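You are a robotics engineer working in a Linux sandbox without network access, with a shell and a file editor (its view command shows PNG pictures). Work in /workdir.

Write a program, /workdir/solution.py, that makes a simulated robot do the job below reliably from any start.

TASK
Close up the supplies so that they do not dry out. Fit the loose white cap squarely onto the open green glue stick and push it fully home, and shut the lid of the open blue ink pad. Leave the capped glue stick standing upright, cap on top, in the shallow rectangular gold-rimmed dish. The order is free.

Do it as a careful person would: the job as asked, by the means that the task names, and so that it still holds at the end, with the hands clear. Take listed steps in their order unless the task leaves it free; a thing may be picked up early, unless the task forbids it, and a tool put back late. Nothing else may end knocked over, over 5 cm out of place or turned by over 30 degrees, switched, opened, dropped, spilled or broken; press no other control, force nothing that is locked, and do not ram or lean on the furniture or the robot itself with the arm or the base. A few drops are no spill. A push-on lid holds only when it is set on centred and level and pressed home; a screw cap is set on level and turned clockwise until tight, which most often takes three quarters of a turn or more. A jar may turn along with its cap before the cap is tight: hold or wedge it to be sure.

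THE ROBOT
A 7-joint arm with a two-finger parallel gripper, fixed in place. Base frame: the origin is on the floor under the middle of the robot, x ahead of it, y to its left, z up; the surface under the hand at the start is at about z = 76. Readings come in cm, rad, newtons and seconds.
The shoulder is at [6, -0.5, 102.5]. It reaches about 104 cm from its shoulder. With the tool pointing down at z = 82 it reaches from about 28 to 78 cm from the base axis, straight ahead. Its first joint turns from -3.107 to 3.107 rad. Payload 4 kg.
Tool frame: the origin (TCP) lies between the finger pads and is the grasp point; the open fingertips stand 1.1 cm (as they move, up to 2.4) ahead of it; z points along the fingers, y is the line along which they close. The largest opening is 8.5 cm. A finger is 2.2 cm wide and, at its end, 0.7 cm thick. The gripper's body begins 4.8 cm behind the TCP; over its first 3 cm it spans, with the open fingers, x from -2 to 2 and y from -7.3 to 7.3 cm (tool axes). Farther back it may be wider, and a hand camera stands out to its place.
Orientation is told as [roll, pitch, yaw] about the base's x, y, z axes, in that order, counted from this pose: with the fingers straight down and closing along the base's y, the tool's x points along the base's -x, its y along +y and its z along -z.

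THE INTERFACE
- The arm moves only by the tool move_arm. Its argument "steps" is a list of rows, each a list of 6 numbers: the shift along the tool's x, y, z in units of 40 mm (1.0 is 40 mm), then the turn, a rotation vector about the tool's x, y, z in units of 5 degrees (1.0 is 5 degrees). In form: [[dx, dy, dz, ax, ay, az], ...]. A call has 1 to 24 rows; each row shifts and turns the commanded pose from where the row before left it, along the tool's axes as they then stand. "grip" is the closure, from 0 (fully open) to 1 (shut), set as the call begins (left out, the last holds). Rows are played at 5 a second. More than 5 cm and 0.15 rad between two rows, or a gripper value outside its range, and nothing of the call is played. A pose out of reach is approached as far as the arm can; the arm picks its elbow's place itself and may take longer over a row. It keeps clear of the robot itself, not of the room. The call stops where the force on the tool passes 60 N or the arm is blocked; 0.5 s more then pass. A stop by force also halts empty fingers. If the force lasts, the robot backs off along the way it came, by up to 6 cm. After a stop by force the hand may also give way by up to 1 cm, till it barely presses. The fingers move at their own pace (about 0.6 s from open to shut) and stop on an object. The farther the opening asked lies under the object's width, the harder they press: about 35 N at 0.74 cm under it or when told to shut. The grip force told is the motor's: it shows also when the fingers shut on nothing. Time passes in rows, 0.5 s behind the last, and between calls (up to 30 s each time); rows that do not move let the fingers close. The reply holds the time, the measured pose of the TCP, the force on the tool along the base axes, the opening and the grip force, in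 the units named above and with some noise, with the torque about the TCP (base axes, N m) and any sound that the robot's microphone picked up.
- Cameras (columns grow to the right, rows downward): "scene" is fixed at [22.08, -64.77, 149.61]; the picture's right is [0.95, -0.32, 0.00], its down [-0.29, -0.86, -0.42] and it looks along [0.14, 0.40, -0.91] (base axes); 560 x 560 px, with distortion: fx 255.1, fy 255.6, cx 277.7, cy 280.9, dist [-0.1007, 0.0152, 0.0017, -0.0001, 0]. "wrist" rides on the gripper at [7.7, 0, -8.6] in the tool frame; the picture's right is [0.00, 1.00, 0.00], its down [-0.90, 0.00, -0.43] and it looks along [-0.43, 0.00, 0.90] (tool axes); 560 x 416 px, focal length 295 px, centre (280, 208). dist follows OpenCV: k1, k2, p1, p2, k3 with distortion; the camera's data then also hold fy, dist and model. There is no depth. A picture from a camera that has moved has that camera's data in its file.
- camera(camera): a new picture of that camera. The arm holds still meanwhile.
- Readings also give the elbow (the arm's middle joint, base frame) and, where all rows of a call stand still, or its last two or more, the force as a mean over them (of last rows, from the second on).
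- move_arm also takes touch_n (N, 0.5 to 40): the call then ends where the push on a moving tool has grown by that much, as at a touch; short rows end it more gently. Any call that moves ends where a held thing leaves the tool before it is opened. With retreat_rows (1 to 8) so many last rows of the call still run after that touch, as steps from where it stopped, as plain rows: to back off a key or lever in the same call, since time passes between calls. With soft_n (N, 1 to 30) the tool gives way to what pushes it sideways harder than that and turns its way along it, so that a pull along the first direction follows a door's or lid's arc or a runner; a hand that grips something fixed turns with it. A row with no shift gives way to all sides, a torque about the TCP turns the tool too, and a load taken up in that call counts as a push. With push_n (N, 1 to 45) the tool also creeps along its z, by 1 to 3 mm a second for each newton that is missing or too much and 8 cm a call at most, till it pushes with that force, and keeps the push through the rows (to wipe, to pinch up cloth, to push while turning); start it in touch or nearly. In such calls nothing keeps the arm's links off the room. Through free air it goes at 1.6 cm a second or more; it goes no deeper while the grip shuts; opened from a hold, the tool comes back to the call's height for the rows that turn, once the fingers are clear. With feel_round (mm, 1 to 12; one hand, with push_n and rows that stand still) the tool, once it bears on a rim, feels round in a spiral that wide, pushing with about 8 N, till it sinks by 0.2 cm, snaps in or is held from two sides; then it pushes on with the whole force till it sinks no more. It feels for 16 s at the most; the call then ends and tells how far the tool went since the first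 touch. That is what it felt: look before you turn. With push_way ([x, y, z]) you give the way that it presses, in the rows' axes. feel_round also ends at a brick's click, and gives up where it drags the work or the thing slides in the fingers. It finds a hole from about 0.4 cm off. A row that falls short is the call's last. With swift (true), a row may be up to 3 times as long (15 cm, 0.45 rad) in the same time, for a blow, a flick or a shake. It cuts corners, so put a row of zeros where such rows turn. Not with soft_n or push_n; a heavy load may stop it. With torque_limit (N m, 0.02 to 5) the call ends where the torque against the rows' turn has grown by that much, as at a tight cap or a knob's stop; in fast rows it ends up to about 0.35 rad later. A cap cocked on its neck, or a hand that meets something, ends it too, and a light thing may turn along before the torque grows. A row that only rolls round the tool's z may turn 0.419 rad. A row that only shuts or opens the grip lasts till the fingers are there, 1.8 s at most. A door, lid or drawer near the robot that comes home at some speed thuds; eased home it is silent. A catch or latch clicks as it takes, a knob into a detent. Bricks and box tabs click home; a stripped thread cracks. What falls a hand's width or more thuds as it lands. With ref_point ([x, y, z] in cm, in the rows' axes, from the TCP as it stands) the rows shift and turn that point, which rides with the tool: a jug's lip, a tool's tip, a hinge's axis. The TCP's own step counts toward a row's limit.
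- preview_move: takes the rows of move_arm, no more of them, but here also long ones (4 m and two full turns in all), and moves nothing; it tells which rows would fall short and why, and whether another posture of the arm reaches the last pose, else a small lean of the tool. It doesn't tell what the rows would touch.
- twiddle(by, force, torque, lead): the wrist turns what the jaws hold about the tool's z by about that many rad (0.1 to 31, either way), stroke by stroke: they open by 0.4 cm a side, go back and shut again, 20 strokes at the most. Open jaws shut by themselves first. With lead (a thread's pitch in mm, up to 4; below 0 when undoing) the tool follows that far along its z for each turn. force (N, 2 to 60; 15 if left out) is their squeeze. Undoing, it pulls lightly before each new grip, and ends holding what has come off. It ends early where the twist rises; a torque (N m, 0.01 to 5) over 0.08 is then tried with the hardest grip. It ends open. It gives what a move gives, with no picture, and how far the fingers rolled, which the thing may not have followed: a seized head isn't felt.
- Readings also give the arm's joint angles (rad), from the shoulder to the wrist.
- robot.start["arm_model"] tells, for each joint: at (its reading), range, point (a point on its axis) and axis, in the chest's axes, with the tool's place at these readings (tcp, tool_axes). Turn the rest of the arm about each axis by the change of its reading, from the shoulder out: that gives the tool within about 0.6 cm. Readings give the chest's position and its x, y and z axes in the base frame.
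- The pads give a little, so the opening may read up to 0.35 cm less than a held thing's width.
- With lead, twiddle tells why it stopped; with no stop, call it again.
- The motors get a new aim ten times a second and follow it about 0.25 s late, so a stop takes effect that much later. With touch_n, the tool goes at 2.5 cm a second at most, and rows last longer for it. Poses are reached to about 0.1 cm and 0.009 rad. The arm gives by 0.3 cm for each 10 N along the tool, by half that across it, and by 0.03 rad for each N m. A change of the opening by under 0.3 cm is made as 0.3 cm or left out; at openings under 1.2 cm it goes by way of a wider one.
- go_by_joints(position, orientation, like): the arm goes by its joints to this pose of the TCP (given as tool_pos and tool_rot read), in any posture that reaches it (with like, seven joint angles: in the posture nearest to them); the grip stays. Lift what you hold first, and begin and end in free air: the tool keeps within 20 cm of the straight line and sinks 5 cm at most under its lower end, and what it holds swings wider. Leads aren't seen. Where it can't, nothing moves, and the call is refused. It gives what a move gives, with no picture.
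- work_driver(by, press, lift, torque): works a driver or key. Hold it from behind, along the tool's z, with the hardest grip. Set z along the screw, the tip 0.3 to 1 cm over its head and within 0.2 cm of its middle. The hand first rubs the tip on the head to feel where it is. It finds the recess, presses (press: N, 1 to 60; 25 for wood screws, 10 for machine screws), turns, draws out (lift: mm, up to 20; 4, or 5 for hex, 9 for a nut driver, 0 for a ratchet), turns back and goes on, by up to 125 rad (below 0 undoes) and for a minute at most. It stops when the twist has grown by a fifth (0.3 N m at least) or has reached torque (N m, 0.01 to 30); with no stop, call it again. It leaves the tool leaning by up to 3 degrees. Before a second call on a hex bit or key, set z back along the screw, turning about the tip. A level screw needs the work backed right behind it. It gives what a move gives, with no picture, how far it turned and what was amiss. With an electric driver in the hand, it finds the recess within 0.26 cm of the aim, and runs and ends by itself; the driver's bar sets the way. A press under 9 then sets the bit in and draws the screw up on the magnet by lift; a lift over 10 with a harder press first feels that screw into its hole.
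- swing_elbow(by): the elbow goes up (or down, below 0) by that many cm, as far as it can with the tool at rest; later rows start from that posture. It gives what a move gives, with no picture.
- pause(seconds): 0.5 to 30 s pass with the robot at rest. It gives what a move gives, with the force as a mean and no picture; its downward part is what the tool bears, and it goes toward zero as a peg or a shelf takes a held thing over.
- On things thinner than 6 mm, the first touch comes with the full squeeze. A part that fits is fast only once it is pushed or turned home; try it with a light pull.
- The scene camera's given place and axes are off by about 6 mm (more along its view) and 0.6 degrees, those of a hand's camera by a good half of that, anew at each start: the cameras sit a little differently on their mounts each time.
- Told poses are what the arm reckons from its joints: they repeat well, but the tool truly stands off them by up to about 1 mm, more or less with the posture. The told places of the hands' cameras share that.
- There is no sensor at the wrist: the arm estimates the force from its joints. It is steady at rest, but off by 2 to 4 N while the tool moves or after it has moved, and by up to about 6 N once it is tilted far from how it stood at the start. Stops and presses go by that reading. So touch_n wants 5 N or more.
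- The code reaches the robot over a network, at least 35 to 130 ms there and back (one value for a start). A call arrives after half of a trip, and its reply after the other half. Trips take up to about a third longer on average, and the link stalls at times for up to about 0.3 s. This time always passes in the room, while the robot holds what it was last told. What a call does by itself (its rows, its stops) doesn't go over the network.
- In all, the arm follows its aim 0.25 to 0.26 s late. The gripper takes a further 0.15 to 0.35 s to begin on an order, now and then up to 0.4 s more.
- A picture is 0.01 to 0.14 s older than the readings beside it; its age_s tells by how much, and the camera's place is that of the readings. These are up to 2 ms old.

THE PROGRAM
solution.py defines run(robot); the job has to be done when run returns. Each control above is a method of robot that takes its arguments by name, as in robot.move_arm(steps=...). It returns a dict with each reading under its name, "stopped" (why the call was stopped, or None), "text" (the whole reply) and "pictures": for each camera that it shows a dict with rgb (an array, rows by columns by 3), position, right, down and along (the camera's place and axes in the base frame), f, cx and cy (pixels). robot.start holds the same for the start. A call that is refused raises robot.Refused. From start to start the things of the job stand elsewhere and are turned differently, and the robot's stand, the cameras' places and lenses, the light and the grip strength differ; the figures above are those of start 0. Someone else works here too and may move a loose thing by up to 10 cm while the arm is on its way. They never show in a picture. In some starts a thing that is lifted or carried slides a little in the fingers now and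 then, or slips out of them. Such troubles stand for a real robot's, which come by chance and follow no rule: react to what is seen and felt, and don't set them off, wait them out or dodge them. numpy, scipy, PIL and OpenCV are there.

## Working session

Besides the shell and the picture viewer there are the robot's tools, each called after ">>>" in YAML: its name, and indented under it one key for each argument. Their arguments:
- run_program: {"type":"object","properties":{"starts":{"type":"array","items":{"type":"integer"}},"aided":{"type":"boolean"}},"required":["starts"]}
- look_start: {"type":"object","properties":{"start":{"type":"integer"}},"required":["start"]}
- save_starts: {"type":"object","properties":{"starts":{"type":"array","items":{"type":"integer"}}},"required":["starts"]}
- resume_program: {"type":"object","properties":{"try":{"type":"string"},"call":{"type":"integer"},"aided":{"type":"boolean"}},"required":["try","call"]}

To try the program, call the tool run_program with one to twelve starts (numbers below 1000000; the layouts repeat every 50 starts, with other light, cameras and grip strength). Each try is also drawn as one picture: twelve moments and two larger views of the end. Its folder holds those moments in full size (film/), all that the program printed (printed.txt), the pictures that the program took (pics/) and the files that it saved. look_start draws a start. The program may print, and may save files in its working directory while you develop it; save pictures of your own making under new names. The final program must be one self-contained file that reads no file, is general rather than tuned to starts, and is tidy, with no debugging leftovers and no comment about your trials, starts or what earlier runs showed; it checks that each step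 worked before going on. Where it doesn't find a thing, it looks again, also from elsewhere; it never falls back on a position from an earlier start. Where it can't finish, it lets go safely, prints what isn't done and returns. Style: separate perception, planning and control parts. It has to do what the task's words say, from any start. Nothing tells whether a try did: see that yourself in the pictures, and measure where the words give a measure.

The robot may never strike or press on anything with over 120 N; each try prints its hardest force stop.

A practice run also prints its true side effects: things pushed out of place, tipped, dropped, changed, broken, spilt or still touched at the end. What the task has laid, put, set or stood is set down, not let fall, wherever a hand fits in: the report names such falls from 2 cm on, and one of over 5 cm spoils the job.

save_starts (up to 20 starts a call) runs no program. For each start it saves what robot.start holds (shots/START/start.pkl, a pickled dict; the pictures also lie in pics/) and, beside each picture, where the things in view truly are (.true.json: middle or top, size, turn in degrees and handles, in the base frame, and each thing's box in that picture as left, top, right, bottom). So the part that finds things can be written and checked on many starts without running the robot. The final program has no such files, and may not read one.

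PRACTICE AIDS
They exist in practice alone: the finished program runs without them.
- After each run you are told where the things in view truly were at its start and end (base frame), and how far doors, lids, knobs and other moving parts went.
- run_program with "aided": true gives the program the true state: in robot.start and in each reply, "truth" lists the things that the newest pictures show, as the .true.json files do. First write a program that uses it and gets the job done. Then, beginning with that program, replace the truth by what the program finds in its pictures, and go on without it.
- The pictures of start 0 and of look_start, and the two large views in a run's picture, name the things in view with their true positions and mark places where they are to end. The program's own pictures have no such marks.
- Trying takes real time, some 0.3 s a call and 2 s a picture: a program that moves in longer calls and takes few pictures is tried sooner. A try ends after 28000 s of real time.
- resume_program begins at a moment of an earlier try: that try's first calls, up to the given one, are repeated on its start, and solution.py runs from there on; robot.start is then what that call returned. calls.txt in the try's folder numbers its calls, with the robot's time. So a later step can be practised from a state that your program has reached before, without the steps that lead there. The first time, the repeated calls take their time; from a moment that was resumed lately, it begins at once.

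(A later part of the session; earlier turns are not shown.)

```bash
cd /workdir; cat src/c_planning.py
```

```text
# ------------------------------------------------------------------------------------------------
# Planning
# ------------------------------------------------------------------------------------------------

SHOULDER = np.array([6.0, 0.0, 102.5])
UPPER_ARM, FOREARM, WRIST_TO_TCP = 42.1, 31.4, 31.0
FULL_WIDTH = 8.52
GRASP_WIDTH, WIDE_GRASP = 5.1, 7.8
HELD_WIDTH = 2.6
TIP_GRASP = 1.6  # how far ahead of the TCP a low thing is held, so that the fingers clear the table
ABOVE_TALL_THINGS = TABLE_Z + 10.3
ABOVE_CLUTTER = TABLE_Z + 6.0
FREE_AIR = TABLE_Z + 22.0
ROOM_PAST_DISH = 21.0  # farther to that side stand the wall and tall things
SIDE_GRASP_RADIUS = 58.0  # nearer to the shoulder, the arm can't fold enough for a flat grasp


class Aim(collections.namedtuple("Aim", "point heading tilt")):
    """A pose of the TCP with level jaws. The camera's side faces `heading`, and the fingers lean
    that way by `tilt` from straight down."""

    @property
    def axes(self):
        x = np.cos(self.tilt) * direction(self.heading) + np.sin(self.tilt) * UP
        z = np.sin(self.tilt) * direction(self.heading) - np.cos(self.tilt) * UP
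        return np.column_stack([x, np.cross(z, x), z])

    def shifted(self, by):
        return self._replace(point=self.point + by)

    def raised(self, by):
        return self.shifted(by * UP)

    def at_height(self, z):
        return self.raised(z - self.point[2])

    def backed(self, by):
        return self.shifted(-by * self.axes[:, 2])


# Where a held thing is to rest: the point under its middle, the hand's heading, and the angle by
# which the thing's axis leans from upright toward that heading.
Place = collections.namedtuple("Place", "point heading lean")


def bearing(point):
    return angle_of(point - SHOULDER)


def heading_twist(point, heading):
    return wrap(heading - bearing(point))


def round_shoulder(angle, radius, z):
    return SHOULDER * FLAT + radius * direction(angle) + z * UP


def survey_ring(angles, radius, z, tilt):
    return [Aim(round_shoulder(angle * DEG, radius, z), angle * DEG, tilt * DEG) for angle in angles]


FIRST_SURVEY = survey_ring((30, -10, -50), 42.0, 106.0, 30)
NEAR_SURVEY = survey_ring((-35, 0, 35, -65), 50.0, 106.0, 32) + survey_ring((60, 20, -20, -60), 36.0, 106.0, 15)
FAR_SURVEY = survey_ring((-45, -10), 48.0, 112.0, 45) + survey_ring((25, 60, -75), 41.0, 112.0, 45)


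def posture(aim):
    """The joint angles for an aim, with the elbow up and the wrist least twisted; None if the aim
    is out of reach or leaves a joint near its end."""
    _, across, fingers = aim.axes.T
    wrist = aim.point - WRIST_TO_TCP * fingers - SHOULDER
    span, out = np.linalg.norm(wrist), np.hypot(*wrist[:2])
    if not 26.0 < span < 72.3 or out < 15.0:
        return None
    rise = np.arctan2(wrist[2], out) + np.arccos(
        (UPPER_ARM ** 2 + span ** 2 - FOREARM ** 2) / (2 * UPPER_ARM * span))
    upper = np.cos(rise) * direction(angle_of(wrist)) + np.sin(rise) * UP
    fore = (wrist - UPPER_ARM * upper) / FOREARM
    left = direction(angle_of(wrist) + np.pi / 2)
    under = np.cross(left, fore)
    roll = np.arctan(fingers @ left / (fingers @ under + 1e-9))
    bend = np.arctan2(fingers @ (np.cos(roll) * under + np.sin(roll) * left), fingers @ fore)
    untwisted = np.sin(roll) * under - np.cos(roll) * left
    twist = np.arctan2(np.cross(across, untwisted) @ fingers, across @ untwisted)
    if abs(bend) > 1.95 or abs(twist) > 2.85:
        return None
    angles = angle_of(wrist), np.pi / 2 - rise, 0.0, np.arccos(upper @ fore), -roll, bend, twist
    return [float(angle) for angle in angles]


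def reachable(aim):
    return posture(aim) is not None


def within_reach(aim):
    """An aim, drawn toward or away from the shoulder as far as is needed to bring it in reach."""
    outward = direction(bearing(aim.point))
    shifted = (aim.shifted(by * outward) for by in sorted(range(-24, 25), key=abs))
    return next(filter(reachable, shifted), aim)


def aloft(aim):
    return within_reach(aim.at_height(max(FREE_AIR, aim.point[2])))


def hand_boxes(width):
    """Boxes round the fingers, their links, the gripper's body and the camera, in the tool frame."""
    tip, gap = finger_reach(min(width, HELD_WIDTH)), width / 2
    return np.array([[(-1.1, -gap - 1.4, -2.0), (1.1, gap + 1.4, tip)],
                     [(-2.0, -gap - 3.3, -5.0), (2.0, gap + 3.3, -1.8)],
                     [(-2.0, -7.3, -8.0), (2.0, 7.3, -4.8)],
                     [(-4.5, -4.5, -WRIST_TO_TCP), (4.5, 4.5, -7.8)],
                     [(2.0, -3.0, -19.0), (10.3, 3.0, -7.0)]])


def wall_side(dish, pad):
    """The level direction that leads sideways past the dish and away from the pad."""
    side = direction(bearing(dish) + np.pi / 2)
    return -side * np.sign((pad - SHOULDER) @ side)


class Obstacles:
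    """What the hand keeps away from: points that fill some things, the table, and the wall."""

    def __init__(self, things, wallward=np.zeros(3)):
        shares = np.linspace(0.0, 1.0, 7)[:, None, None]
        clouds = [np.zeros((1, 3))]
        for part in itertools.chain.from_iterable(thing.parts for thing in things):
            points = part.points[::max(1, len(part.points) // 16)]
            first, second = np.triu_indices(len(points), 1)
            clouds.append((shares * points[first] + (1 - shares) * points[second]).reshape(-1, 3))
        self.points = np.unique(np.round(np.vstack(clouds) / 0.3), axis=0) * 0.3
        self.wallward = wallward

    def gap(self, aims, width):
        """The least gap to the hand at any of these aims. Its fingers may touch the table."""
        def farthest(boxes, aim, way):
            return aim.point @ way + (boxes * (way @ aim.axes)).max(axis=1).sum(axis=1).max()

        boxes = hand_boxes(width)
        gaps = []
        for aim in aims:
            local = ((self.points - aim.point) @ aim.axes)[:, None]
            outside = np.maximum(np.maximum(boxes[:, 0] - local, local - boxes[:, 1]), 0.0)
            gaps += [np.linalg.norm(outside, axis=2).min(), -farthest(boxes[1:], aim, -UP) - TABLE_Z,
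                     SHOULDER @ self.wallward + ROOM_PAST_DISH - farthest(boxes, aim, self.wallward)]
        return min(gaps)

    def allow(self, aim):
        return reachable(aim) and self.gap([aim], FULL_WIDTH) > 0.4


def ranked(options, width, obstacles):
    """Of (cost, aims, choice) options the choices that are in reach and clear, the best first."""
    rated = []
    for cost, aims, choice in options:
        if all(reachable(aim) for aim in aims):
            gap = obstacles.gap(aims, width)
            if gap > 0.4:
                rated.append((cost - min(gap, 2.5), choice))
    return [choice for _, choice in sorted(rated, key=lambda pair: pair[0])]


def headings_round(point, widest, step=15):
    """(cost, heading) pairs to either side of the arm's own direction toward a point."""
    return [(abs(swing) / 90, bearing(point) + swing * DEG)
            for swing in range(-widest, widest + 1, step)]


def camera_on(point, distance, tilt, swing, mount):
    """The aim that shows a point from a distance, in the part of the picture above the fingers."""
    sight = mount.axes @ [0.0, -np.sin(14 * DEG), np.cos(14 * DEG)]
    aim = Aim(point, bearing(point) + swing * DEG, tilt * DEG)
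    return aim.shifted(-aim.axes @ (mount.point + distance * sight))


def lookouts(point, mount, obstacles):
    """Aims that show the surroundings of a point from different sides."""
    sides = ((45, 0), (-10, 0), (35, 55), (-15, -60), (60, 0), (20, 0), (35, -40))
    return list(filter(obstacles.allow, (camera_on(point, 33.0, *side, mount) for side in sides)))


def viewpoint(point, line, mount, obstacles):
    """The aim that shows a point from near by, as nearly along a line as the arm allows."""
    def merit(aim):
        return abs((compose(aim, mount).point - point) @ line) - abs(heading_twist(point, aim.heading))

    sides = grid((-25, -10, 12, 22, 32, 45, 60), range(-120, 121, 30))
    aims = filter(obstacles.allow, (camera_on(point, 27.0, *side, mount) for side in sides))
    return max(aims, key=merit, default=None)


def route(start, goal, height):
    """Aims that lead up to a height, round the shoulder at the smaller radius, and to the goal.
    The wrist untwists early and twists late, which keeps it from flipping over."""
    first, last = (np.array([bearing(aim.point), apart(aim.point, SHOULDER), max(aim.point[2], height),
                             heading_twist(aim.point, aim.heading), aim.tilt])
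                   for aim in (start, goal))
    swing = abs(last[0] - first[0])
    inward = min(swing / (30 * DEG), 1.0) * max(max(first[1], last[1]) - max(min(first[1], last[1]), 60), 0)
    count = 2 + int(max(swing, abs(last[3] - first[3])) / (20 * DEG))
    aims = []
    for share in np.linspace(0.0, 1.0, count):
        twisting = np.clip(2 * share - (abs(last[3]) > abs(first[3])), 0.0, 1.0)
        angle, radius, z, twist, tilt = first + [share, share, share, twisting, share] * (last - first)
        radius -= min(inward * share * (1 - share), max(radius - 55.0, 0.0))
        aims.append(within_reach(Aim(round_shoulder(angle, radius, z), angle + twist, tilt)))
    return aims + [goal]


def grasp_option(cost, point, depth, heading, tilt, table, width=GRASP_WIDTH):
    """An option of closing the fingers on a point, `depth` ahead of the TCP."""
    grasp = Aim(point, heading, tilt).backed(depth)
    if point[2] < TABLE_Z + 4.0:
        sides = np.array([-1.0, -0.7, 0.7, 1.0]) * (width / 2 + 0.8)
        cost += 3 * table.clutter(grasp.point + grid((-1, 0, 1), sides, [2.0]) @ grasp.axes.T)
        grasp = grasp.raised(0.25 * abs(np.sin(tilt)))  # a leaning finger's corner hangs lower
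    return cost, [grasp, grasp.backed(4.0), grasp.backed(8.0), grasp.backed(8.0).raised(4.0)], grasp


def placing(held, place):
    """The aim at which a held thing rests at a place."""
    aim = Aim(np.zeros(3), place.heading,
              wrap(np.arctan2(held.axis[0], -held.axis[2]) - place.lean))
    thing = held._replace(pose=compose(aim, held.pose))
    return aim.shifted(place.point - thing.middle * FLAT - corners(thing.parts)[:, 2].min() * UP)


def held_by(grasp, thing):
    """A thing in the tool frame once the fingers have closed and so centred it."""
    local = thing._replace(pose=compose(inverse(grasp), thing.pose))
    square = Pose(np.zeros(3), turn([0.0, np.arctan2(local.axis[0], local.axis[2]), 0.0]))
    return thing._replace(pose=square._replace(point=local.middle * [1, 0, 1] - middle(thing.shape, square)))


def lean_of(grasp, thing):
    return np.arctan2(thing.axis @ direction(grasp.heading), thing.axis[2])


def cap_grasps(cap, stick, table, obstacles):
    """Grasps of the standing cap, as steep as will still reach the top of the stick."""
    top = stick.pose.point + (CAP_SEAT + 5.5) * UP
    tilts = [tilt * DEG for tilt in (0, 18, 35, 50)
             if reachable(Aim(top + direction(bearing(top)), bearing(top), tilt * DEG).backed(TIP_GRASP))]
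    return ranked([grasp_option(cost + 4 * tilt, cap.middle, TIP_GRASP, heading, tilt, table)
                   for tilt in tilts for cost, heading in headings_round(cap.middle, 105)],
                  GRASP_WIDTH, obstacles)


def seats(held, stick, obstacles):
    """Places for the held cap on the stick, best where nothing blocks the camera's view."""
    seat = stick.pose.point + CAP_SEAT * UP
    tall = obstacles.points[obstacles.points[:, 2] > TABLE_Z + 3.0]
    options = []
    for cost, heading in headings_round(seat, 105):
        place = Place(seat, heading, 0.0)
        aim = placing(held, place)
        blocked = np.any(apart(tall, seat + 3.0 * direction(heading)) < 2.2)
        options.append((cost + 2 * blocked, [aim, aim.raised(4.0)], place))
    return ranked(options, HELD_WIDTH + 1.5, obstacles)


def body_grasps(stick, dish, table, obstacles):
    """Grasps of the standing stick from the side, flat enough to reach out to the dish."""
    point = stick.pose.point + 5.4 * UP
    goal = dish.pose.point + 8.0 * UP
    tilts = [tilt * DEG for tilt in (60, 70)]
    beyond = [not reachable(Aim(goal, bearing(goal), tilt)) for tilt in tilts]
    return ranked([grasp_option(cost + 3 * tilt + 2 * far, point, 0.55, heading, tilt, table)
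                   for tilt, far in zip(tilts, beyond) for cost, heading in headings_round(point, 45)],
                  GRASP_WIDTH, obstacles)


def top_grasps(stick, table, obstacles):
    """Grasps of the standing stick by its cap, from above."""
    point = stick.pose.point + (CAP_SEAT + CAP_LENGTH / 2) * UP
    return ranked([grasp_option(cost + 4 * tilt * DEG, point, TIP_GRASP, heading, tilt * DEG, table)
                   for tilt in (0, 18, 35, 50) for cost, heading in headings_round(point, 105)],
                  GRASP_WIDTH, obstacles)


def headings_along(thing, *skews):
    """(cost, heading) pairs that lie so many degrees off a lying thing's axis, either way round."""
    return [(abs(skew) / 20, angle_of(thing.axis) + (half + skew) * DEG)
            for half in (0, 180) for skew in skews]


def righting_grasps(thing, table, obstacles):
    """(grasp, opening, lean at which to set it down) for a fallen thing.

    Where one turn of the hand can't stand it up, it is first laid down where that is possible.
    If no square grasp is in reach, wide jaws come down askew and turn the thing as they close.
    """
    def options(headings, offsets, width):
        tilts = (-30, -24, 0, 20, 40, 50, 60)
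        for (cost, heading), offset, tilt in itertools.product(headings, offsets, tilts):
            cost += abs(heading_twist(thing.middle, heading)) / 2 + abs(tilt) / 40 + abs(offset) / 3
            cost, aims, grasp = grasp_option(
                cost, thing.middle + offset * thing.axis, TIP_GRASP, heading, tilt * DEG, table, width)
            for lean in [0.0] * (width == GRASP_WIDTH and offset == 0) + [np.pi / 2, -np.pi / 2]:
                if -31 * DEG < placing(held_by(grasp, thing), Place(UP, 0.0, lean)).tilt < 67 * DEG:
                    yield cost + 3 * abs(lean), aims, (grasp, width, lean)
                    break

    def choices(headings, offsets, width):
        return ranked(options(headings, offsets, width), width, obstacles)

    if thing.axis[2] < -0.9:
        return choices(headings_round(thing.middle, 105), [0], GRASP_WIDTH)
    offsets, skews = ([0], (-25, 25)) if thing.shape is CAP else ([0, -2.5, 2.5], (-20, 20, -40, 40))
    return (choices(headings_along(thing, 0), offsets, GRASP_WIDTH)
            + choices(headings_along(thing, *skews), offsets, WIDE_GRASP))


def hemmed_in(thing, dish):
    """Whether a thing lies in the dish with no room for a square grasp."""
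    across = direction(angle_of(thing.axis) + np.pi / 2)
    sides = thing.middle + np.outer([-1, 1], (GRASP_WIDTH / 2 - 0.4) * across)
    askew = abs(across @ direction(bearing(thing.middle))) > np.sin(45 * DEG)
    return in_dish(thing.middle, dish, 2.0) and (askew or not all(in_dish(side, dish, 0.0) for side in sides))


def rakes(thing, dish, obstacles):
    """Pairs of aims at which the fingertips, just above the rim, cage a thing that lies in the
    dish and have drawn it to the middle."""
    def over(point, heading, tilt):
        aim = Aim(point * FLAT + (TABLE_Z + DISH_RIM + 0.2) * UP, heading, tilt * DEG)
        tips = hand_shape(HELD_WIDTH)[0].points * [1, 0, 1] @ aim.axes.T
        return aim.shifted(-tips[np.argmin(tips[:, 2])])

    options = []
    for (cost, heading), tilt in itertools.product(headings_along(thing, 0, -20, 20, -40, 40), (40, 50, 60)):
        ends = over(thing.middle, heading, tilt), over(dish.middle, bearing(dish.middle), tilt)
        options.append((cost + tilt / 40, [*ends, *(aim.raised(4.0) for aim in ends)], ends))
    return ranked(options, WIDE_GRASP, obstacles)


def handy_places(held, lean, origin, table, anchors, obstacles):
    """Places on the bare table at an easy reach. A lying thing is laid across the arm's direction."""
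    points, room = table.free_places(anchors)
    costs = (abs(apart(points, SHOULDER) - SIDE_GRASP_RADIUS - 3) / 2 + apart(points, origin) / 15
             - np.minimum(room, 7) / 2)
    options = []
    for index in np.argsort(costs)[:20]:
        point = points[index]
        if apart(obstacles.points, point).min() > 5.0:
            for cost, heading in headings_round(point, 90, 180 if lean else 30):
                place = Place(point, heading, lean)
                aim = placing(held, place)
                options.append((costs[index] + cost, [aim, aim.backed(6.0), aim.raised(8.0)], place))
    return ranked(options, GRASP_WIDTH, obstacles)


def dish_places(held, points, obstacles):
    options = []
    for rank, point in enumerate(points):
        for cost, heading in headings_round(point, 30):
            place = Place(point, heading, 0.0)
            aim = placing(held, place)
            options.append((rank + cost, [aim, aim.raised(3.0)], place))
    return ranked(options, GRASP_WIDTH, obstacles)


def lid_strokes(pad, obstacles):
    """Strokes in which the shut fingertips come down behind the lid and follow it over its hinge."""
    along, ahead = pad.pose.axes[:, 0], pad.pose.axes[:, 1]
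    hinge = pad.pose.point + pad.pose.axes @ HINGE
    tips = grid((-1.1, 1.1), (-0.7, 0.7), [finger_reach(0.0)])

    def on_lid(hand, angle, gap):
        outward = np.cos(angle) * ahead + np.sin(angle) * UP
        normal = np.cos(angle) * UP - np.sin(angle) * ahead
        leading = min(tips @ hand.axes.T, key=lambda tip: tip @ normal)
        return hand.shifted(6.0 * outward + (LID_THICKNESS + gap) * normal - leading)

    options = []
    lid = Obstacles([pad])
    for swing, tilt, side in grid(range(-135, 181, 45), (35, 15), (0.0, -2.5, 2.5)):
        hand = Aim(hinge + side * along, angle_of(ahead) + swing * DEG, tilt * DEG)
        behind = on_lid(hand, LID_ANGLE, 2.0)
        stroke = [behind.raised(6.0), behind]
        stroke += [on_lid(hand, angle, 0.05) for angle in np.linspace(LID_ANGLE, 0.0, 12)]
        twist = abs(heading_twist(hinge, hand.heading))
        if lid.gap(stroke[:2], 0.0) > 0.2:
            options.append((abs(swing) / 80 + twist ** 2 / 2 + abs(side) / 8 - tilt / 60, stroke, stroke))
    return ranked(options, 0.0, obstacles)
```

```bash
cd /workdir; sed -n 1,330p src/d_control.py
```

```text
# ------------------------------------------------------------------------------------------------
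# Control
# ------------------------------------------------------------------------------------------------

HANGING = np.diag([-1.0, 1.0, -1.0])  # the tool's axes at zero roll, pitch and yaw
HARD_GRIP = 0.8
TOUCH = 6.0
GREATEST_PRESS = 20.0


class Setback(Exception):
    """A step did not go as planned, and the scene has to be looked at anew."""


class Blocked(Setback):
    """The hand did not get to where it was sent."""


def rows_between(start, end, step, swing):
    """Rows of move_arm that lead from one pose to another in even steps."""
    shift, rotation = end.point - start.point, rotation_between(start, end)
    count = int(max(np.linalg.norm(shift) / step, np.linalg.norm(rotation) / swing)) + 1
    rows = []
    for index in range(count):
        axes = start.axes @ turn(rotation * index / count)
        rows.append([*(axes.T @ shift / count / 4.0).tolist(), *(rotation / count / (5 * DEG)).tolist()])
    return rows


class Arm:
    """Moves the tool to aims and keeps the newest readings."""
    REST = [0.0] * 6

    def __init__(self, robot):
        self.robot = robot
        self.reading = robot.start
        self.target = self.pose  # the commanded pose, from which rows count
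        self.loaded = False
        self.heard = ""

    @property
    def pose(self):
        axes = Rotation.from_euler("xyz", self.reading["tool_rot"]).as_matrix() @ HANGING
        return Pose(np.array(self.reading["tool_pos"], float), axes)

    @property
    def aim(self):
        pose = self.pose if self.pressing else self.target
        x, y, z = pose.axes.T
        return Aim(pose.point, angle_of(np.cross(UP, y)), np.arctan2(x[2], -z[2]))

    @property
    def width(self):
        return self.reading["width"]

    @property
    def load(self):
        """The upward force on the tool."""
        return self.reading.get("mean force", self.reading["wrist_force"])[2]

    @property
    def pressing(self):
        return np.linalg.norm(self.reading["wrist_force"]) > 2 * TOUCH

    @property
    def holds(self):
        return -0.5 < self.width - HELD_WIDTH < 0.25 and self.reading["finger_force"] > 3.0

    def play(self, rows, **options):
        """Play rows; whether they all ran."""
        for start in range(0, len(rows), 24):
            self.reading = self.robot.move_arm(steps=rows[start:start + 24], **options)
            self.heard += str(self.reading.get("heard", ""))
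            if self.reading["stopped"]:
                self.reading = self.robot.move_arm(steps=[self.REST] * 3)
                self.target = self.pose
                return False
        return True

    def rows(self, aims, step, swing):
        pairs = zip([self.target, *aims], aims)
        return [row for start, end in pairs for row in rows_between(start, end, step, swing)]

    def can_follow(self, aims):
        return "would fall short" not in self.robot.preview_move(steps=self.rows(aims, 200.0, 4.0))

    def push(self, aims, step=3.0, **options):
        """Follow aims that may lead into contact; whether the rows ran to their end."""
        rows = self.rows(aims, step, 0.12) + [self.REST] * 2
        self.target = [self.target, *aims][-1]
        finished = self.play(rows, **options)
        if self.loaded and not self.holds:
            raise Setback("what was held has slipped out")
        return finished

    def glide(self, aims, step=3.0, **options):
        """Follow aims through free air."""
        if not self.push(aims, step, **options) or self.pressing:
            raise Blocked("the hand met something on its way")

    def move(self, aims, step=3.0, **options):
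        """Follow aims through free air, and correct a small miss at the end."""
        for _ in range(2):
            self.glide(aims, step, **options)
            error = max(np.linalg.norm(self.pose.point - self.target.point),
                        20 * np.linalg.norm(rotation_between(self.pose, self.target)))
            if error < 0.2:
                return
            self.target, aims = self.pose, aims[-1:]
            if error > 2.0:
                break
        if error > 0.6:
            raise Blocked("the arm fell short of its aim")

    def swing_to(self, aim):
        """Go by the joints to an aim in free air, ending with the elbow up and the wrist untwisted."""
        if not reachable(aim):
            raise Blocked("the aim is out of reach")
        orientation = Rotation.from_matrix(aim.axes @ HANGING).as_euler("xyz")
        try:
            self.reading = self.robot.go_by_joints(
                position=aim.point.tolist(), orientation=orientation.tolist(), like=posture(aim))
        except self.robot.Refused as refusal:
            raise Blocked("the arm finds no way to its aim") from refusal
        self.target = self.pose
        self.push([])

    def open(self, width):
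        self.loaded = False
        self.play([self.REST], grip=float(1 - width / FULL_WIDTH))

    def grasp(self):
        self.play([self.REST], grip=HARD_GRIP)
        self.play([self.REST] * 2)
        self.loaded = self.holds
        if not self.loaded:
            raise Blocked("the fingers did not close on the thing alone")


class Job:
    """The steps of the task. Each looks before it acts and checks its result afterwards."""

    def __init__(self, robot):
        self.robot = robot
        self.arm = Arm(robot)
        self.table = TableMap()
        self.wood = self.mount = None
        self.seen = {}  # the things by name, as last seen
        self.anchors = {}  # where they were first seen
        self.wallward = np.zeros(3)  # zero while the wall's side is unknown
        self.held = self.held_name = self.held_from = None  # the held thing is in the tool frame
        self.taken = None  # the held thing as it was grasped
        self.held_up = None  # the upward direction in the tool frame when it was last seen
        self.cap_home = self.stick_stored = self.pad_shut = False
        self.blocks = 0  # how often the present step has been blocked

    # Looking

    def picture(self):
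        return self.robot.camera(camera="wrist")["pictures"]["wrist"]

    def view_of(self, picture, tool):
        camera = compose(tool, self.mount)
        cover = moved(hand_shape(self.arm.width), tool)
        if self.held:
            if self.hold_known:
                self.held = fit_in_hand(View(picture, camera, self.wood), tool, self.held, self.held_up)
                self.held_up = tool.axes[2]
            cover += moved(self.held.parts, tool)
        view = View(picture, camera, self.wood, cover)
        self.table.update(view)
        return view

    def look(self):
        return self.view_of(self.picture(), self.arm.pose)

    def note(self, name, thing):
        self.seen[name] = thing
        self.anchors.setdefault(name, thing.middle)
        if "dish" in self.anchors and "pad" in self.anchors:
            self.wallward = wall_side(self.anchors["dish"], self.anchors["pad"])
        return thing

    def floor_at(self, point):
        inside = "dish" in self.seen and in_dish(point, self.seen["dish"])
        return TABLE_Z + DISH_FLOOR * inside

    def spot(self, name, views, near=SHOULDER, radius=110.0, strictness=1.0):
        """The likely sightings of a thing in these views, the best first."""
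        floor = self.floor_at(near) if name in ("stick", "cap") else TABLE_Z
        stick = self.seen.get("stick") if name == "cap" else None
        found = [thing for view, model in itertools.product(views, MODELS[name])
                 for thing in search(view, model, floor, near, radius)
                 if thing.quality > strictness * LEAST_QUALITY[name]
                 and (thing.middle - SHOULDER) @ self.wallward < ROOM_PAST_DISH
                 and not (stick and overlaps(view, thing, stick))]
        return sorted(found, key=lambda thing: -thing.quality)

    def sweep(self, name, strictness=1.0):
        """Yield each likely sighting of a thing while the camera passes over the whole table."""
        aims = FAR_SURVEY + NEAR_SURVEY if name == "dish" else NEAR_SURVEY + FAR_SURVEY
        for aim in filter(self.obstacles(name).allow, aims):
            self.travel(aim)
            yield from self.spot(name, [self.look()], strictness=strictness)

    def look_along(self, line, thing):
        self.travel(viewpoint(thing.middle, line, self.mount, self.obstacles()) or self.arm.aim)
        return self.look()

    def examine(self, thing, view):
        """Settle how a cap or a fallen stick rests; None if other sides show that it is none."""
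        if thing.shape is not CAP and not thing.lying:
            return thing
        views = [view, self.look_along(UP, thing)]
        thing = triangulate(views, thing)
        if thing.shape is not CAP:
            thing = ends_checked(views, thing)
            return thing if thing.quality > 0.62 else None
        if thing.quality < 0.55:
            return None
        if thing.lying:
            views.append(self.look_along(thing.axis, thing))
            thing = refine(views[-1:], [CAP_SHELL], thing.pose, [0.1, 0.1, 0, 0, 0, 0.05])
        return mouth_checked(views[-1], thing._replace(shape=CAP))

    def inspect(self, name, near, sides, decoys):
        """Look round a point from so many sides; the thing if it is there, and a view of it."""
        aims = lookouts(near, self.mount, self.obstacles(name, self.held_name))
        if self.held:
            aims.sort(key=lambda aim: abs(aim.tilt - self.arm.aim.tilt))
        for aim in (aims[self.blocks % 3:] or aims)[:sides]:
            self.travel(aim)
            view = self.look()
            for guess in self.spot(name, [view], near, 17.0):
                if all(apart(guess.middle, decoy) > 2.0 for decoy in decoys):
                    thing = self.examine(guess, view)
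                    if thing:
                        return self.note(name, thing), view
                    decoys.append(guess.middle)
        return None, None

    def locate(self, name):
        """Get a close look at a thing: first where it was last seen, then wherever it shows.
        If that fails, faint sightings are followed up too, and from more sides."""
        last = [self.seen[name]] if name in self.seen else []
        for strictness, sides in ((1.0, 2), (FAINT, 5)):
            visited, decoys = [], []
            for guess in itertools.chain(last, self.sweep(name, strictness)):
                if all(apart(guess.middle, place) > 2.0 for place in visited + decoys):
                    thing, view = self.inspect(name, guess.middle, sides, decoys)
                    if thing:
                        return thing, view
                    visited.append(guess.middle)
        self.seen.pop(name, None)
        raise Setback(f"the {name} is nowhere to be seen")

    def recheck(self, name, leeway):
        """Measure a thing again from where the hand is; None if it is not where it was."""
        thing = refit(self.look(), name, self.seen[name], leeway)
        return thing and self.note(name, thing)

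    def survey(self):
        """Calibrate the wrist camera and get a first look at the things."""
        start = self.robot.start["pictures"]["wrist"]
        told = compose(inverse(self.arm.pose), Pose(np.array(start["position"]), np.column_stack(
            [start["right"], start["down"], start["along"]])))
        ring = FIRST_SURVEY if bearing(self.arm.pose.point) > FIRST_SURVEY[1].heading else FIRST_SURVEY[::-1]
        self.arm.swing_to(ring[0])
        shots = []
        for aim in ring:
            self.travel(aim, FULL_WIDTH)
            shots.append((self.picture(), self.arm.pose))
        pictures = [picture for picture, _ in shots]
        self.wood = wood_colour(pictures)
        self.mount = find_mount(pictures, told, self.wood, self.arm.width)
        if self.mount is None:
            raise Setback("the fingers don't show clearly enough to calibrate the camera")
        views = [self.view_of(*shot) for shot in shots]
        for name in ("dish", "pad", "stick", "cap"):
            thing = next(itertools.chain(self.spot(name, views), self.sweep(name)), None)
            if thing:
                self.note(name, thing)

    # Moving and handling

    def obstacles(self, *but):
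        return Obstacles([thing for name, thing in self.seen.items() if name not in but], self.wallward)

    def way_to(self, goal):
        start = self.arm.aim
        if apart(start.point, goal.point) < 1.5 and np.linalg.norm(rotation_between(start, goal)) < 0.2:
            return [goal]
        hang = 2.7
        if self.held:
            hang = max(hang, *(-(corners(self.held.parts) @ aim.axes[2]).min() for aim in (start, goal)))
        nothing_tall = self.held_name == "stick" and self.pad_shut
        return route(start, goal, hang + (ABOVE_CLUTTER if nothing_tall else ABOVE_TALL_THINGS))

    def travel(self, goal, width=None, untwist=False):
        """Go to a goal over the top of everything, and come down to it by feel."""
        options = {} if width is None else {"grip": 1 - width / FULL_WIDTH}
        step = 2.5 if self.held else 3.5
        if untwist or not self.arm.can_follow(self.way_to(goal)):
            if self.arm.pose.point[2] < FREE_AIR - 1.0:
                self.arm.glide(self.way_to(aloft(self.arm.aim)), step)
            self.arm.swing_to(aloft(goal))
        way = self.way_to(goal)
        before = way[-2] if len(way) > 1 else self.arm.aim
        if before.point[2] - goal.point[2] < 0.5:
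            self.arm.move(way, step, **options)
        else:
            self.arm.glide(way[:-1], step, **options)
            self.arm.move([goal], 1.0, touch_n=2 * TOUCH)

    def choose(self, choices, purpose):
        """The best of the planned choices, or another one if the hand has been blocked."""
        if not choices:
            raise Setback(f"there is no clear way to {purpose}")
        return choices[3 * self.blocks % len(choices)]

    def pick(self, name, grasp, width=GRASP_WIDTH):
        """Close in on a thing in stages, measuring it at each, and take it."""
        thing = self.seen[name]
        self.travel(grasp.backed(8.0), width, untwist=True)
        for gap, leeway in ((4.0, 1.5), (0.0, 0.6)):
            before, thing = thing, self.recheck(name, leeway)
            if not thing:
                raise Setback(f"the {name} is no longer where it was")
            point = compose(thing.pose, compose(inverse(before.pose), grasp)).point
            veer = angle_of(thing.pose.axes[:, 1]) - angle_of(before.pose.axes[:, 1])
```

```bash
cd /workdir; sed -n 331,640p src/d_control.py; cat dev.py; cat lg.sh; cat sc_dish.py
```

```text
            grasp = Aim(point, grasp.heading + wrap(veer), grasp.tilt)
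            if not self.arm.push([grasp.backed(gap)], 1.0, touch_n=TOUCH + 2):
                if np.linalg.norm(self.arm.pose.point - grasp.point) > 1.0:
                    raise Blocked(f"the fingers met something on their way to the {name}")
                self.arm.push([self.arm.aim.raised(0.5)])
        tool = self.arm.pose
        self.arm.grasp()
        self.hold(name, held_by(tool, thing))
        self.table.vacate(thing.middle)
        self.held_from = Place(thing.middle * FLAT + self.floor_at(thing.middle) * UP,
                               grasp.heading, lean_of(grasp, thing))

    def hold(self, name, thing):
        self.held = self.taken = thing._replace(quality=1.0)
        self.held_name, self.held_up = name, self.arm.pose.axes[2]

    @property
    def hold_known(self):
        """Whether the held thing last showed where it is thought to be."""
        return self.held.quality > 0.25

    def verify_hold(self, leeway):
        if not self.hold_known or np.linalg.norm(self.held.middle - self.taken.middle) > leeway:
            raise Setback(f"the {self.held_name} has shifted in the fingers")

    def held_in_room(self):
        return self.held._replace(pose=compose(self.arm.pose, self.held.pose))

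    def lower_onto(self, place):
        """Lower the held thing till it touches; whether it now rests squarely at the place."""
        for _ in range(3):
            before = self.held.pose
            self.travel(placing(self.held, place).raised(2.2 if self.hold_known else 8.0))
            self.look()
            if self.held.pose is before:
                break
        aim = placing(self.held, place)
        if not self.hold_known:
            self.arm.push([aim.at_height(place.point[2] + 2.0)], 0.3, touch_n=TOUCH)
            return True
        touched = not self.arm.push([aim.raised(-1.2)], 0.25, touch_n=TOUCH)
        if place.lean:
            return True
        self.look()
        thing = self.held_in_room()
        height = corners(thing.parts)[:, 2].min() - place.point[2]
        askew = abs(wrap(placing(self.held, place).tilt - self.arm.aim.tilt))
        return touched and height < 0.45 and askew < 4 * DEG

    def let_go(self):
        self.seen[self.held_name] = self.held_in_room()
        self.held = self.held_name = None
        self.arm.open(HELD_WIDTH + 0.7)
        self.arm.open(GRASP_WIDTH + 0.5)
        self.arm.move([self.arm.aim.backed(6.0)], 1.5)

    def set_down(self, places):
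        """Set the held thing down at the first of these places that takes it."""
        for place in places:
            if self.lower_onto(place):
                return self.let_go()
            self.arm.move([self.arm.aim.raised(2.2)], 1.0)
        raise Setback(f"the {self.held_name} finds no firm footing")

    def handy_places(self, lean):
        return handy_places(self.held, lean, self.arm.pose.point, self.table,
                            list(self.anchors.values()), self.obstacles(self.held_name))

    def set_down_handily(self, lean):
        self.set_down([self.choose(self.handy_places(lean), f"set the {self.held_name} down")] * 2)

    def put_back(self):
        """Set the held thing down where it was taken or near by; failing that, lower it on the spot."""
        try:
            self.arm.move([self.arm.aim.raised(2.2)], 1.0)
            self.set_down([self.held_from, self.held_from, *self.handy_places(self.held_from.lean)[:2]])
        except Setback:
            self.arm.loaded = False
            if self.arm.holds:
                self.arm.push([self.arm.aim.at_height(TABLE_Z + 2.0)], 0.4, touch_n=TOUCH)

    def free_hand(self):
        """After a setback: put back what is still held, and draw the open hand away."""
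        if self.held and self.arm.holds:
            self.put_back()
        if self.held:
            lost = self.held_in_room()
            fall = (lost.middle[2] - TABLE_Z - 1.5) * UP
            self.seen[self.held_name] = lost._replace(pose=Pose(lost.pose.point - fall, lost.pose.axes))
            self.held = self.held_name = None
        self.arm.loaded = False
        if self.arm.holds or self.arm.pose.point[2] < ABOVE_TALL_THINGS + 2.0:
            if self.arm.width > 1.0:
                self.arm.open(np.clip(self.arm.width, GRASP_WIDTH, FULL_WIDTH))
            self.arm.push([self.arm.aim.backed(4.0)], 1.5)

    # The steps of the task

    def shut_lid(self):
        pad, _ = self.locate("pad")
        stroke = self.choose(lid_strokes(pad, self.obstacles("pad")), "shut the lid")
        self.travel(stroke[0], 0.0, untwist=True)
        if not self.recheck("pad", 0.8):
            raise Setback("the pad is no longer where it was")
        self.arm.move(stroke[1:2], 1.0, touch_n=TOUCH + 2)
        self.arm.push(stroke[2:], 1.0, touch_n=2 * TOUCH)
        self.arm.push([self.arm.aim.raised(-1.5)], 0.3, touch_n=TOUCH + 1)
        self.arm.move([self.arm.aim.raised(3.0)], 1.5)
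        self.check_lid()

    def check_lid(self):
        self.pad_shut = False
        for aim in lookouts(self.seen["pad"].middle, self.mount, self.obstacles())[:2]:
            self.travel(aim, FULL_WIDTH)
            pad = shut_pad(self.look(), self.seen["pad"])
            if pad:
                self.note("pad", pad)
                self.pad_shut = True
                return
        raise Setback("the lid is not seen to be shut")

    def hover_over_stick(self):
        """Bring the held cap above the stick, wherever that now stands; its seat there."""
        for _ in range(3):
            stick = self.seen["stick"]
            if not stick.upright:
                break
            seat = self.choose(seats(self.held, stick, self.obstacles("stick", "cap")), "fit the cap")
            self.travel(placing(self.held, seat).raised(4.0).shifted(-1.2 * direction(seat.heading)))
            stick = self.recheck("stick", 1.5)
            self.verify_hold(0.6)
            if stick:
                return seat._replace(point=stick.pose.point + CAP_SEAT * UP)
            self.locate("stick")
        raise Setback("the stick does not stand ready for its cap")

    def centre_cap(self, seat):
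        """Line the cap up just over the glue, by one picture of both; the aim that seats it."""
        gap = GLUE_TOP - CAP_SEAT + 0.7
        correction = np.zeros(3)
        for _ in range(4):
            before = self.held.pose
            aim = placing(self.held, seat).shifted(correction)
            self.arm.move([aim.raised(gap)], 1.0)
            stick = refine([self.look()], OPEN_STICK, self.seen["stick"].pose, [0.3, 0.3, 0, 0, 0, 0])
            self.verify_hold(0.6)
            if stick.quality < 0.45:
                return None
            self.note("stick", stick)
            if self.held.pose is before:
                offset = (stick.pose.point - self.held_in_room().pose.point) * FLAT
                correction += offset
                if np.linalg.norm(offset) < 0.1:
                    return aim.shifted(offset)
        return None

    def press_home(self, aim):
        """Push the held cap down to its seat till it snaps; whether it then lifts the stick."""
        if self.arm.push([aim.raised(0.7)], 0.35, touch_n=TOUCH):
            unloaded, self.arm.heard = self.arm.load, ""
            for depth in np.arange(0.2, 1.7, 0.2):
                self.arm.push([aim.raised(-depth)], 0.35)
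                if "snap" in self.arm.heard or self.arm.load - unloaded > GREATEST_PRESS:
                    break
        self.arm.move([aim.raised(2.3), aim.raised(2.3).shifted(0.7 * aim.axes[:, 1])], 0.7)
        view = self.look()
        return stick_hangs_from(view, self.held_in_room().pose, self.seen["stick"].pose)

    def finish_capping(self, seat):
        """Note that the held cap is home, and stand the stick where a side grasp is possible."""
        self.cap_home = True
        self.seen.pop("cap", None)
        foot = compose(self.held.pose, Pose(-CAP_SEAT * UP, np.eye(3)))
        self.hold("stick", Thing(CAPPED_STICK, foot, 1.0))
        self.held_from = seat._replace(point=seat.point - CAP_SEAT * UP)
        if apart(seat.point, SHOULDER) > SIDE_GRASP_RADIUS:
            self.set_down([self.held_from] * 2)
        else:
            self.set_down_handily(0.0)

    def fit_cap(self):
        """Take the standing cap and press it onto the stick."""
        grasps = cap_grasps(self.seen["cap"], self.seen["stick"], self.table, self.obstacles("cap"))
        self.pick("cap", self.choose(grasps, "take the cap"))
        for _ in range(3):
            seat = self.hover_over_stick()
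            aim = self.centre_cap(seat)
            if aim and self.press_home(aim):
                return self.finish_capping(seat)
        raise Setback("the cap does not go home")

    def take_by_cap(self):
        grasps = top_grasps(self.seen["stick"], self.table, self.obstacles("stick", "cap"))
        self.pick("stick", self.choose(grasps, "take the stick"))

    def press_loose_cap(self):
        """Press home a cap that sits on the stick but was not felt to be fast."""
        self.take_by_cap()
        seat = self.held_from._replace(point=self.held_from.point + CAP_SEAT * UP)
        self.hold("cap", Thing(CAP, compose(self.held.pose, Pose(CAP_SEAT * UP, np.eye(3))), 1.0))
        self.held_from = seat
        if not self.press_home(self.arm.aim):
            raise Setback("the cap does not go home")
        self.finish_capping(seat)

    def rake(self, name):
        """Draw a thing that lies in the dish away from the rim."""
        dish = self.seen["dish"]
        choices = rakes(self.seen[name], dish, self.obstacles(name, "dish"))
        start, end = self.choose(choices, f"draw the {name} off the rim")
        self.travel(start.raised(4.0), WIDE_GRASP, untwist=True)
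        self.arm.push([start], 0.5, touch_n=TOUCH)
        self.arm.open(HELD_WIDTH + 0.2)
        self.arm.push([end], 0.4, touch_n=TOUCH)
        self.arm.open(GRASP_WIDTH)
        self.arm.move([self.arm.aim.raised(4.0)], 1.0)

    def stand_up(self, name):
        """Stand a fallen thing up, or at least lay it where that can be done next."""
        thing = self.seen[name]
        if "dish" in self.seen and hemmed_in(thing, self.seen["dish"]):
            return self.rake(name)
        choices = (righting_grasps(thing, self.table, self.obstacles(name))
                   or righting_grasps(thing, self.table, self.obstacles(*self.seen)))
        grasp, width, lean = self.choose(choices, f"take the fallen {name}")
        self.pick(name, grasp, width)
        self.set_down_handily(lean)

    def carry_to_dish(self):
        if "dish" not in self.seen:
            self.locate("dish")
        grasps = body_grasps(self.seen["stick"], self.seen["dish"], self.table, self.obstacles("stick"))
        if not grasps:
            self.take_by_cap()
            return self.set_down_handily(0.0)
        self.pick("stick", self.choose(grasps, "take the stick"))
        dish, view = self.locate("dish")
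        self.verify_hold(2.2)
        places = dish_places(self.held, places_in_dish(view, dish), self.obstacles("stick", "dish"))
        place = self.choose(places, "stand the stick in the dish")
        others = [other for other in places if apart(other.point, place.point) > 1.0]
        self.set_down([place, place, *others[:1]])

    def next_stick_step(self):
        """Look at the stick and take the one step that its state calls for."""
        stick, _ = self.locate("stick")
        capped = stick.shape is CAPPED_STICK
        self.cap_home = self.cap_home and capped
        if not stick.upright:
            self.stand_up("stick")
        elif not capped:
            cap, _ = self.locate("cap")
            if cap.upright:
                self.fit_cap()
            else:
                self.stand_up("cap")
        elif not self.cap_home:
            self.press_loose_cap()
        elif self.floor_at(stick.middle) > TABLE_Z and in_dish(stick.middle, self.locate("dish")[0]):
            self.stick_stored = True
        else:
            self.carry_to_dish()

    def repeat(self, step, done, tries):
        """Repeat a step till its end is reached, the tries are used up or it keeps failing alike."""
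        setbacks = collections.Counter()  # since the step last went well
        for _ in range(tries):
            if done() or max(setbacks.values(), default=0) >= 6:
                return
            try:
                step()
                setbacks.clear()
                self.blocks = 0
            except Setback as setback:
                print(f"Setback: {setback}.")
                setbacks[str(setback)] += 1
                self.blocks += isinstance(setback, Blocked)
                self.free_hand()

    def do(self):
        self.repeat(self.survey, lambda: self.mount is not None, 3)
        if self.mount is not None:
            self.repeat(self.shut_lid, lambda: self.pad_shut, 3)
            self.repeat(self.next_stick_step, lambda: self.stick_stored, 30)
            self.repeat(self.shut_lid, lambda: self.pad_shut, 2)


def run(robot):
    job = Job(robot)
    job.do()
    goals = {"the ink pad is not shut": job.pad_shut, "the cap is not home": job.cap_home,
             "the glue stick does not stand in the dish": job.stick_stored}
    undone = [goal for goal, reached in goals.items() if not reached]
    print("Not done: " + "; ".join(undone) + "." if undone else "Done.")


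# ---- development wrapper ----
import time, traceback, functools, builtins, pickle, os
_LOG = open('log.txt', 'w')
def L(*a): builtins.print(*a, file=_LOG, flush=True)
_run = run
TN = {'stick': 'glue stick', 'cap': 'glue stick cap', 'pad': 'blue ink pad', 'dish': 'gold-rimmed dish'}
KNOWN = {'stopped','text','pictures','truth','time_s','tool_pos','tool_rot','wrist_force','moment','width','finger_force','joint angles','elbow','chest position','chest axes','mean force','heard',"joints allow a turn about the tool's z of"}
class Spy:
    def __init__(s, robot): s._r = robot; s.truth = {}; s.n = 0; s.t = 0; s.npic = 0; s._upd(robot.start)
    def _upd(s, d):
        for t in d.get('truth') or []: s.truth[t['name']] = t
        s.t = d.get('time_s', s.t)
    def __getattr__(s, k):
        f = getattr(s._r, k)
        if k in ('start', 'Refused'): return f
        def call(**kw):
            d = f(**kw); s.n += 1; s._upd(d)
            if k == 'camera': s.npic += 1
            elif k == 'preview_move':
                if 'would fall short' in d: L('    preview', d['would fall short'][:150])
            else:
                L('    #%d %s n=%d' % (s.n, k[:4], len(kw.get('steps', []))), {a: (round(b, 2) if isinstance(b, float) else b) for a, b in kw.items() if a in ('grip', 'touch_n')} or '', d['tool_pos'], 'F', d['wrist_force'], 'w', d['width'], d['finger_force'], 'q', np.round(d['joint angles'], 1).tolist(), 't', d['time_s'], (d['stopped'] or '')[:60], d.get('heard') or '', {a: str(b)[:200] for a, b in d.items() if a not in KNOWN} or '')
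            return d
        return call
def _desc(t): return '%s q%.2f mid %s ax %s' % ({id(CAP): 'cap', id(OPEN_STICK): 'open', id(CAPPED_STICK): 'capped', id(OPEN_PAD): 'openpad', id(SHUT_PAD): 'shutpad', id(DISH): 'dish'}[id(t.shape)], t.quality, t.middle.round(2), t.axis.round(2))
def _truth(job, name):
    t = job.robot.truth.get(TN[name]); return '' if not t else 'TRUE %s tilt %s' % (t['centre'], t.get('tilt'))
SHOTS = []
def instrument():
    for n in ('survey', 'shut_lid', 'check_lid', 'fit_cap', 'stand_up', 'carry_to_dish', 'press_loose_cap', 'pick', 'locate', 'lower_onto', 'let_go', 'free_hand', 'hover_over_stick', 'centre_cap', 'press_home', 'recheck', 'take_by_cap', 'examine', 'rake'):
        def wrapf(f, n=n):
            def g(self, *a):
                L('>', n, *[x for x in a if isinstance(x, str)])
                try: r = f(self, *a)
                except Exception as e: L('< %s raised %r' % (n, e)); raise
                if n in ('lower_onto', 'press_home') or (r is None and n in ('centre_cap', 'recheck', 'examine')): L('< %s %s' % (n, r))
                return r
            return g
        if hasattr(Job, n): setattr(Job, n, wrapf(getattr(Job, n)))
    note = Job.note
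    def note2(self, name, thing): L('  note', name, _desc(thing), _truth(self, name)); return note(self, name, thing)
    Job.note = note2
    view_of = Job.view_of
    def view2(self, picture, tool):
        b = self.held; v = view_of(self, picture, tool)
        SHOTS.append(dict(picture=picture, tool=tool, width=self.arm.width, wood=self.wood, mount=self.mount, truth=dict(self.robot.truth), held=None if not b else (self.held_name, tuple(b.pose)), n=self.robot.n))
        SHOTS[-1]['tool'] = tuple(tool); SHOTS[-1]['mount'] = tuple(self.mount)
        L('  shot', len(SHOTS) - 1, ('held ' + _desc(self.held_in_room()) + (' SLID' if self.held.pose is not b.pose else '') + ' ' + _truth(self, self.held_name)) if b else '')
        return v
    Job.view_of = view2
def run(robot):
    instrument(); spy = Spy(robot); t0 = time.process_time()
    try:
        if 'scenario' in globals(): scenario(spy)
        _run(spy)
    except Exception: L(traceback.format_exc()); builtins.print(traceback.format_exc()[-200:])
    finally:
        pickle.dump(SHOTS, open('shots.pkl', 'wb')); builtins.print('t=%.0f calls=%d pics=%d cpu=%.0f' % (spy.t, spy.n, spy.npic, time.process_time() - t0))
#!/bin/sh
# compact log: lg.sh RUNGLOB
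for d in runs/$1*; do echo "== $d"; grep -v "^    #" $d/log.txt | grep -v "^  shot [0-9]* $" | grep -v "^> recheck" | sed 's/ax \[0\. 0\. 1\.\]//; s/  */ /g' | cut -c1-150; done

# ---- practice scenario: let the stick fall over the dish ----
def scenario(spy):
    rng = np.random.default_rng(int(spy.start['pictures']['wrist']['rgb'].sum()))
    state = dict(done=False)
    f = Job.lower_onto
    def g(self, place):
        if not state['done'] and self.held_name == 'stick' and 'dish' in self.seen and in_dish(place.point, self.seen['dish']):
            state['done'] = True
            aim = placing(self.held, place).raised(rng.uniform(4, 6)); back = rng.uniform(1, 9) * direction(aim.heading + rng.uniform(-.8, .8))
            self.travel(aim.shifted(-back)); L('DROP')
            rows = self.arm.rows([aim._replace(tilt=aim.tilt - .2)], 2.5, .12)
            self.arm.play(rows, grip=0.6); self.arm.play([Arm.REST] * 3, grip=0.8); self.arm.target = self.arm.pose; self.arm.push([])
        return f(self, place)
    Job.lower_onto = g
```

```bash
cd /workdir; ls runs | tail -12; ./lg.sh 029_start48 | sed -n 1,200p | grep -v "^ shot" | tail -90
```

```text
025_start32
025_start33
025_start34
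026_start34
027_start34
028_start34
029_start36
029_start38
029_start39
029_start45
029_start46
029_start48
< lower_onto True
> let_go
> locate stick
> examine
 note stick capped q0.62 mid [63.84 16.01 80.68] TRUE [64.0, 16.0, 80.1] tilt 0
> carry_to_dish
> pick stick
 note stick capped q0.67 mid [63.9 16. 80.68] TRUE [64.0, 16.0, 80.1] tilt 0
 note stick capped q0.57 mid [63.98 16. 80.68] TRUE [64.0, 16.0, 80.1] tilt 0
> locate dish
> examine
 note dish dish q0.70 mid [ 85.54 -35.84 77.95] TRUE [85.7, -35.9, 77.1] tilt 0
DROP
< carry_to_dish raised Setback('what was held has slipped out')
> free_hand
> locate stick
> examine
 note stick capped q0.85 mid [ 80.58 -32.52 78.7 ] ax [-0.8 0.51 0.3 ] TRUE [81.2, -32.9, 78.7] tilt 79
> stand_up stick
> rake stick
> locate stick
> examine
 note stick capped q0.89 mid [ 81.88 -33.52 78.56] ax [-0.82 0.54 0.2 ] TRUE [82.3, -33.8, 78.7] tilt 79
> stand_up stick
> rake stick
> locate stick
> examine
 note stick capped q0.82 mid [ 81.95 -33.62 78.48] ax [-0.82 0.49 0.29] TRUE [82.5, -34.0, 78.6] tilt 79
> stand_up stick
> rake stick
> locate stick
> examine
 note stick capped q0.81 mid [ 82.23 -33.84 78.58] ax [-0.83 0.47 0.29] TRUE [82.9, -34.2, 78.6] tilt 80
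> stand_up stick
> rake stick
> locate stick
> examine
 note stick capped q0.83 mid [ 82.37 -34.18 78.45] ax [-0.84 0.44 0.31] TRUE [83.0, -34.6, 78.6] tilt 80
> stand_up stick
> rake stick
> locate stick
> examine
 note stick capped q0.86 mid [ 82.41 -34.22 78.39] ax [-0.85 0.43 0.32] TRUE [83.1, -34.6, 78.6] tilt 80
> stand_up stick
> rake stick
> locate stick
> examine
 note stick capped q0.81 mid [ 82.49 -34.26 78.39] ax [-0.85 0.43 0.29] TRUE [83.1, -34.6, 78.6] tilt 80
> stand_up stick
> rake stick
> locate stick
> examine
 note stick capped q0.90 mid [ 82.62 -34.38 78.51] ax [-0.88 0.44 0.2 ] TRUE [83.1, -34.6, 78.6] tilt 80
> stand_up stick
> pick stick
 note stick capped q0.71 mid [ 82.68 -34.42 78.51] ax [-0.88 0.43 0.2 ] TRUE [83.1, -34.6, 78.6] tilt 80
 note stick capped q0.68 mid [ 82.7 -34.43 78.51] ax [-0.88 0.43 0.2 ] TRUE [83.1, -34.6, 78.6] tilt 80
> lower_onto
< lower_onto raised Setback('what was held has slipped out')
< stand_up raised Setback('what was held has slipped out')
> free_hand
> locate stick
> examine
 note stick capped q0.84 mid [ 68.93 -32.17 77.18] ax [0.07 1. 0. ] TRUE [69.0, -32.7, 77.3] tilt 90
> stand_up stick
> pick stick
 note stick capped q0.69 mid [ 69. -32.44 77.18] ax [0.07 1. 0. ] TRUE [69.0, -32.7, 77.3] tilt 90
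 note stick capped q0.69 mid [ 68.99 -32.4 77.18] ax [0.07 1. 0. ] TRUE [69.0, -32.7, 77.3] tilt 90
> lower_onto
< lower_onto True
> let_go
> locate stick
> examine
 note stick capped q0.63 mid [67.46 -5.79 80.68] TRUE [67.6, -5.9, 80.1] tilt 0
> carry_to_dish
> pick stick
 note stick capped q0.58 mid [67.52 -5.85 80.68] TRUE [67.6, -5.9, 80.1] tilt 0
 note stick capped q0.47 mid [67.54 -5.87 80.68] TRUE [67.6, -5.9, 80.1] tilt 0
> locate dish
> examine
 note dish dish q0.70 mid [ 86.53 -38.8 77.95] TRUE [86.6, -38.8, 77.1] tilt 0
> lower_onto
< lower_onto True
> let_go
> locate stick
> examine
 note stick capped q0.60 mid [ 86.16 -40.02 81.27] TRUE [86.2, -40.1, 80.8] tilt 0
> locate dish
> examine
 note dish dish q0.64 mid [ 86.54 -38.74 77.95] TRUE [86.6, -38.8, 77.1] tilt 0
```

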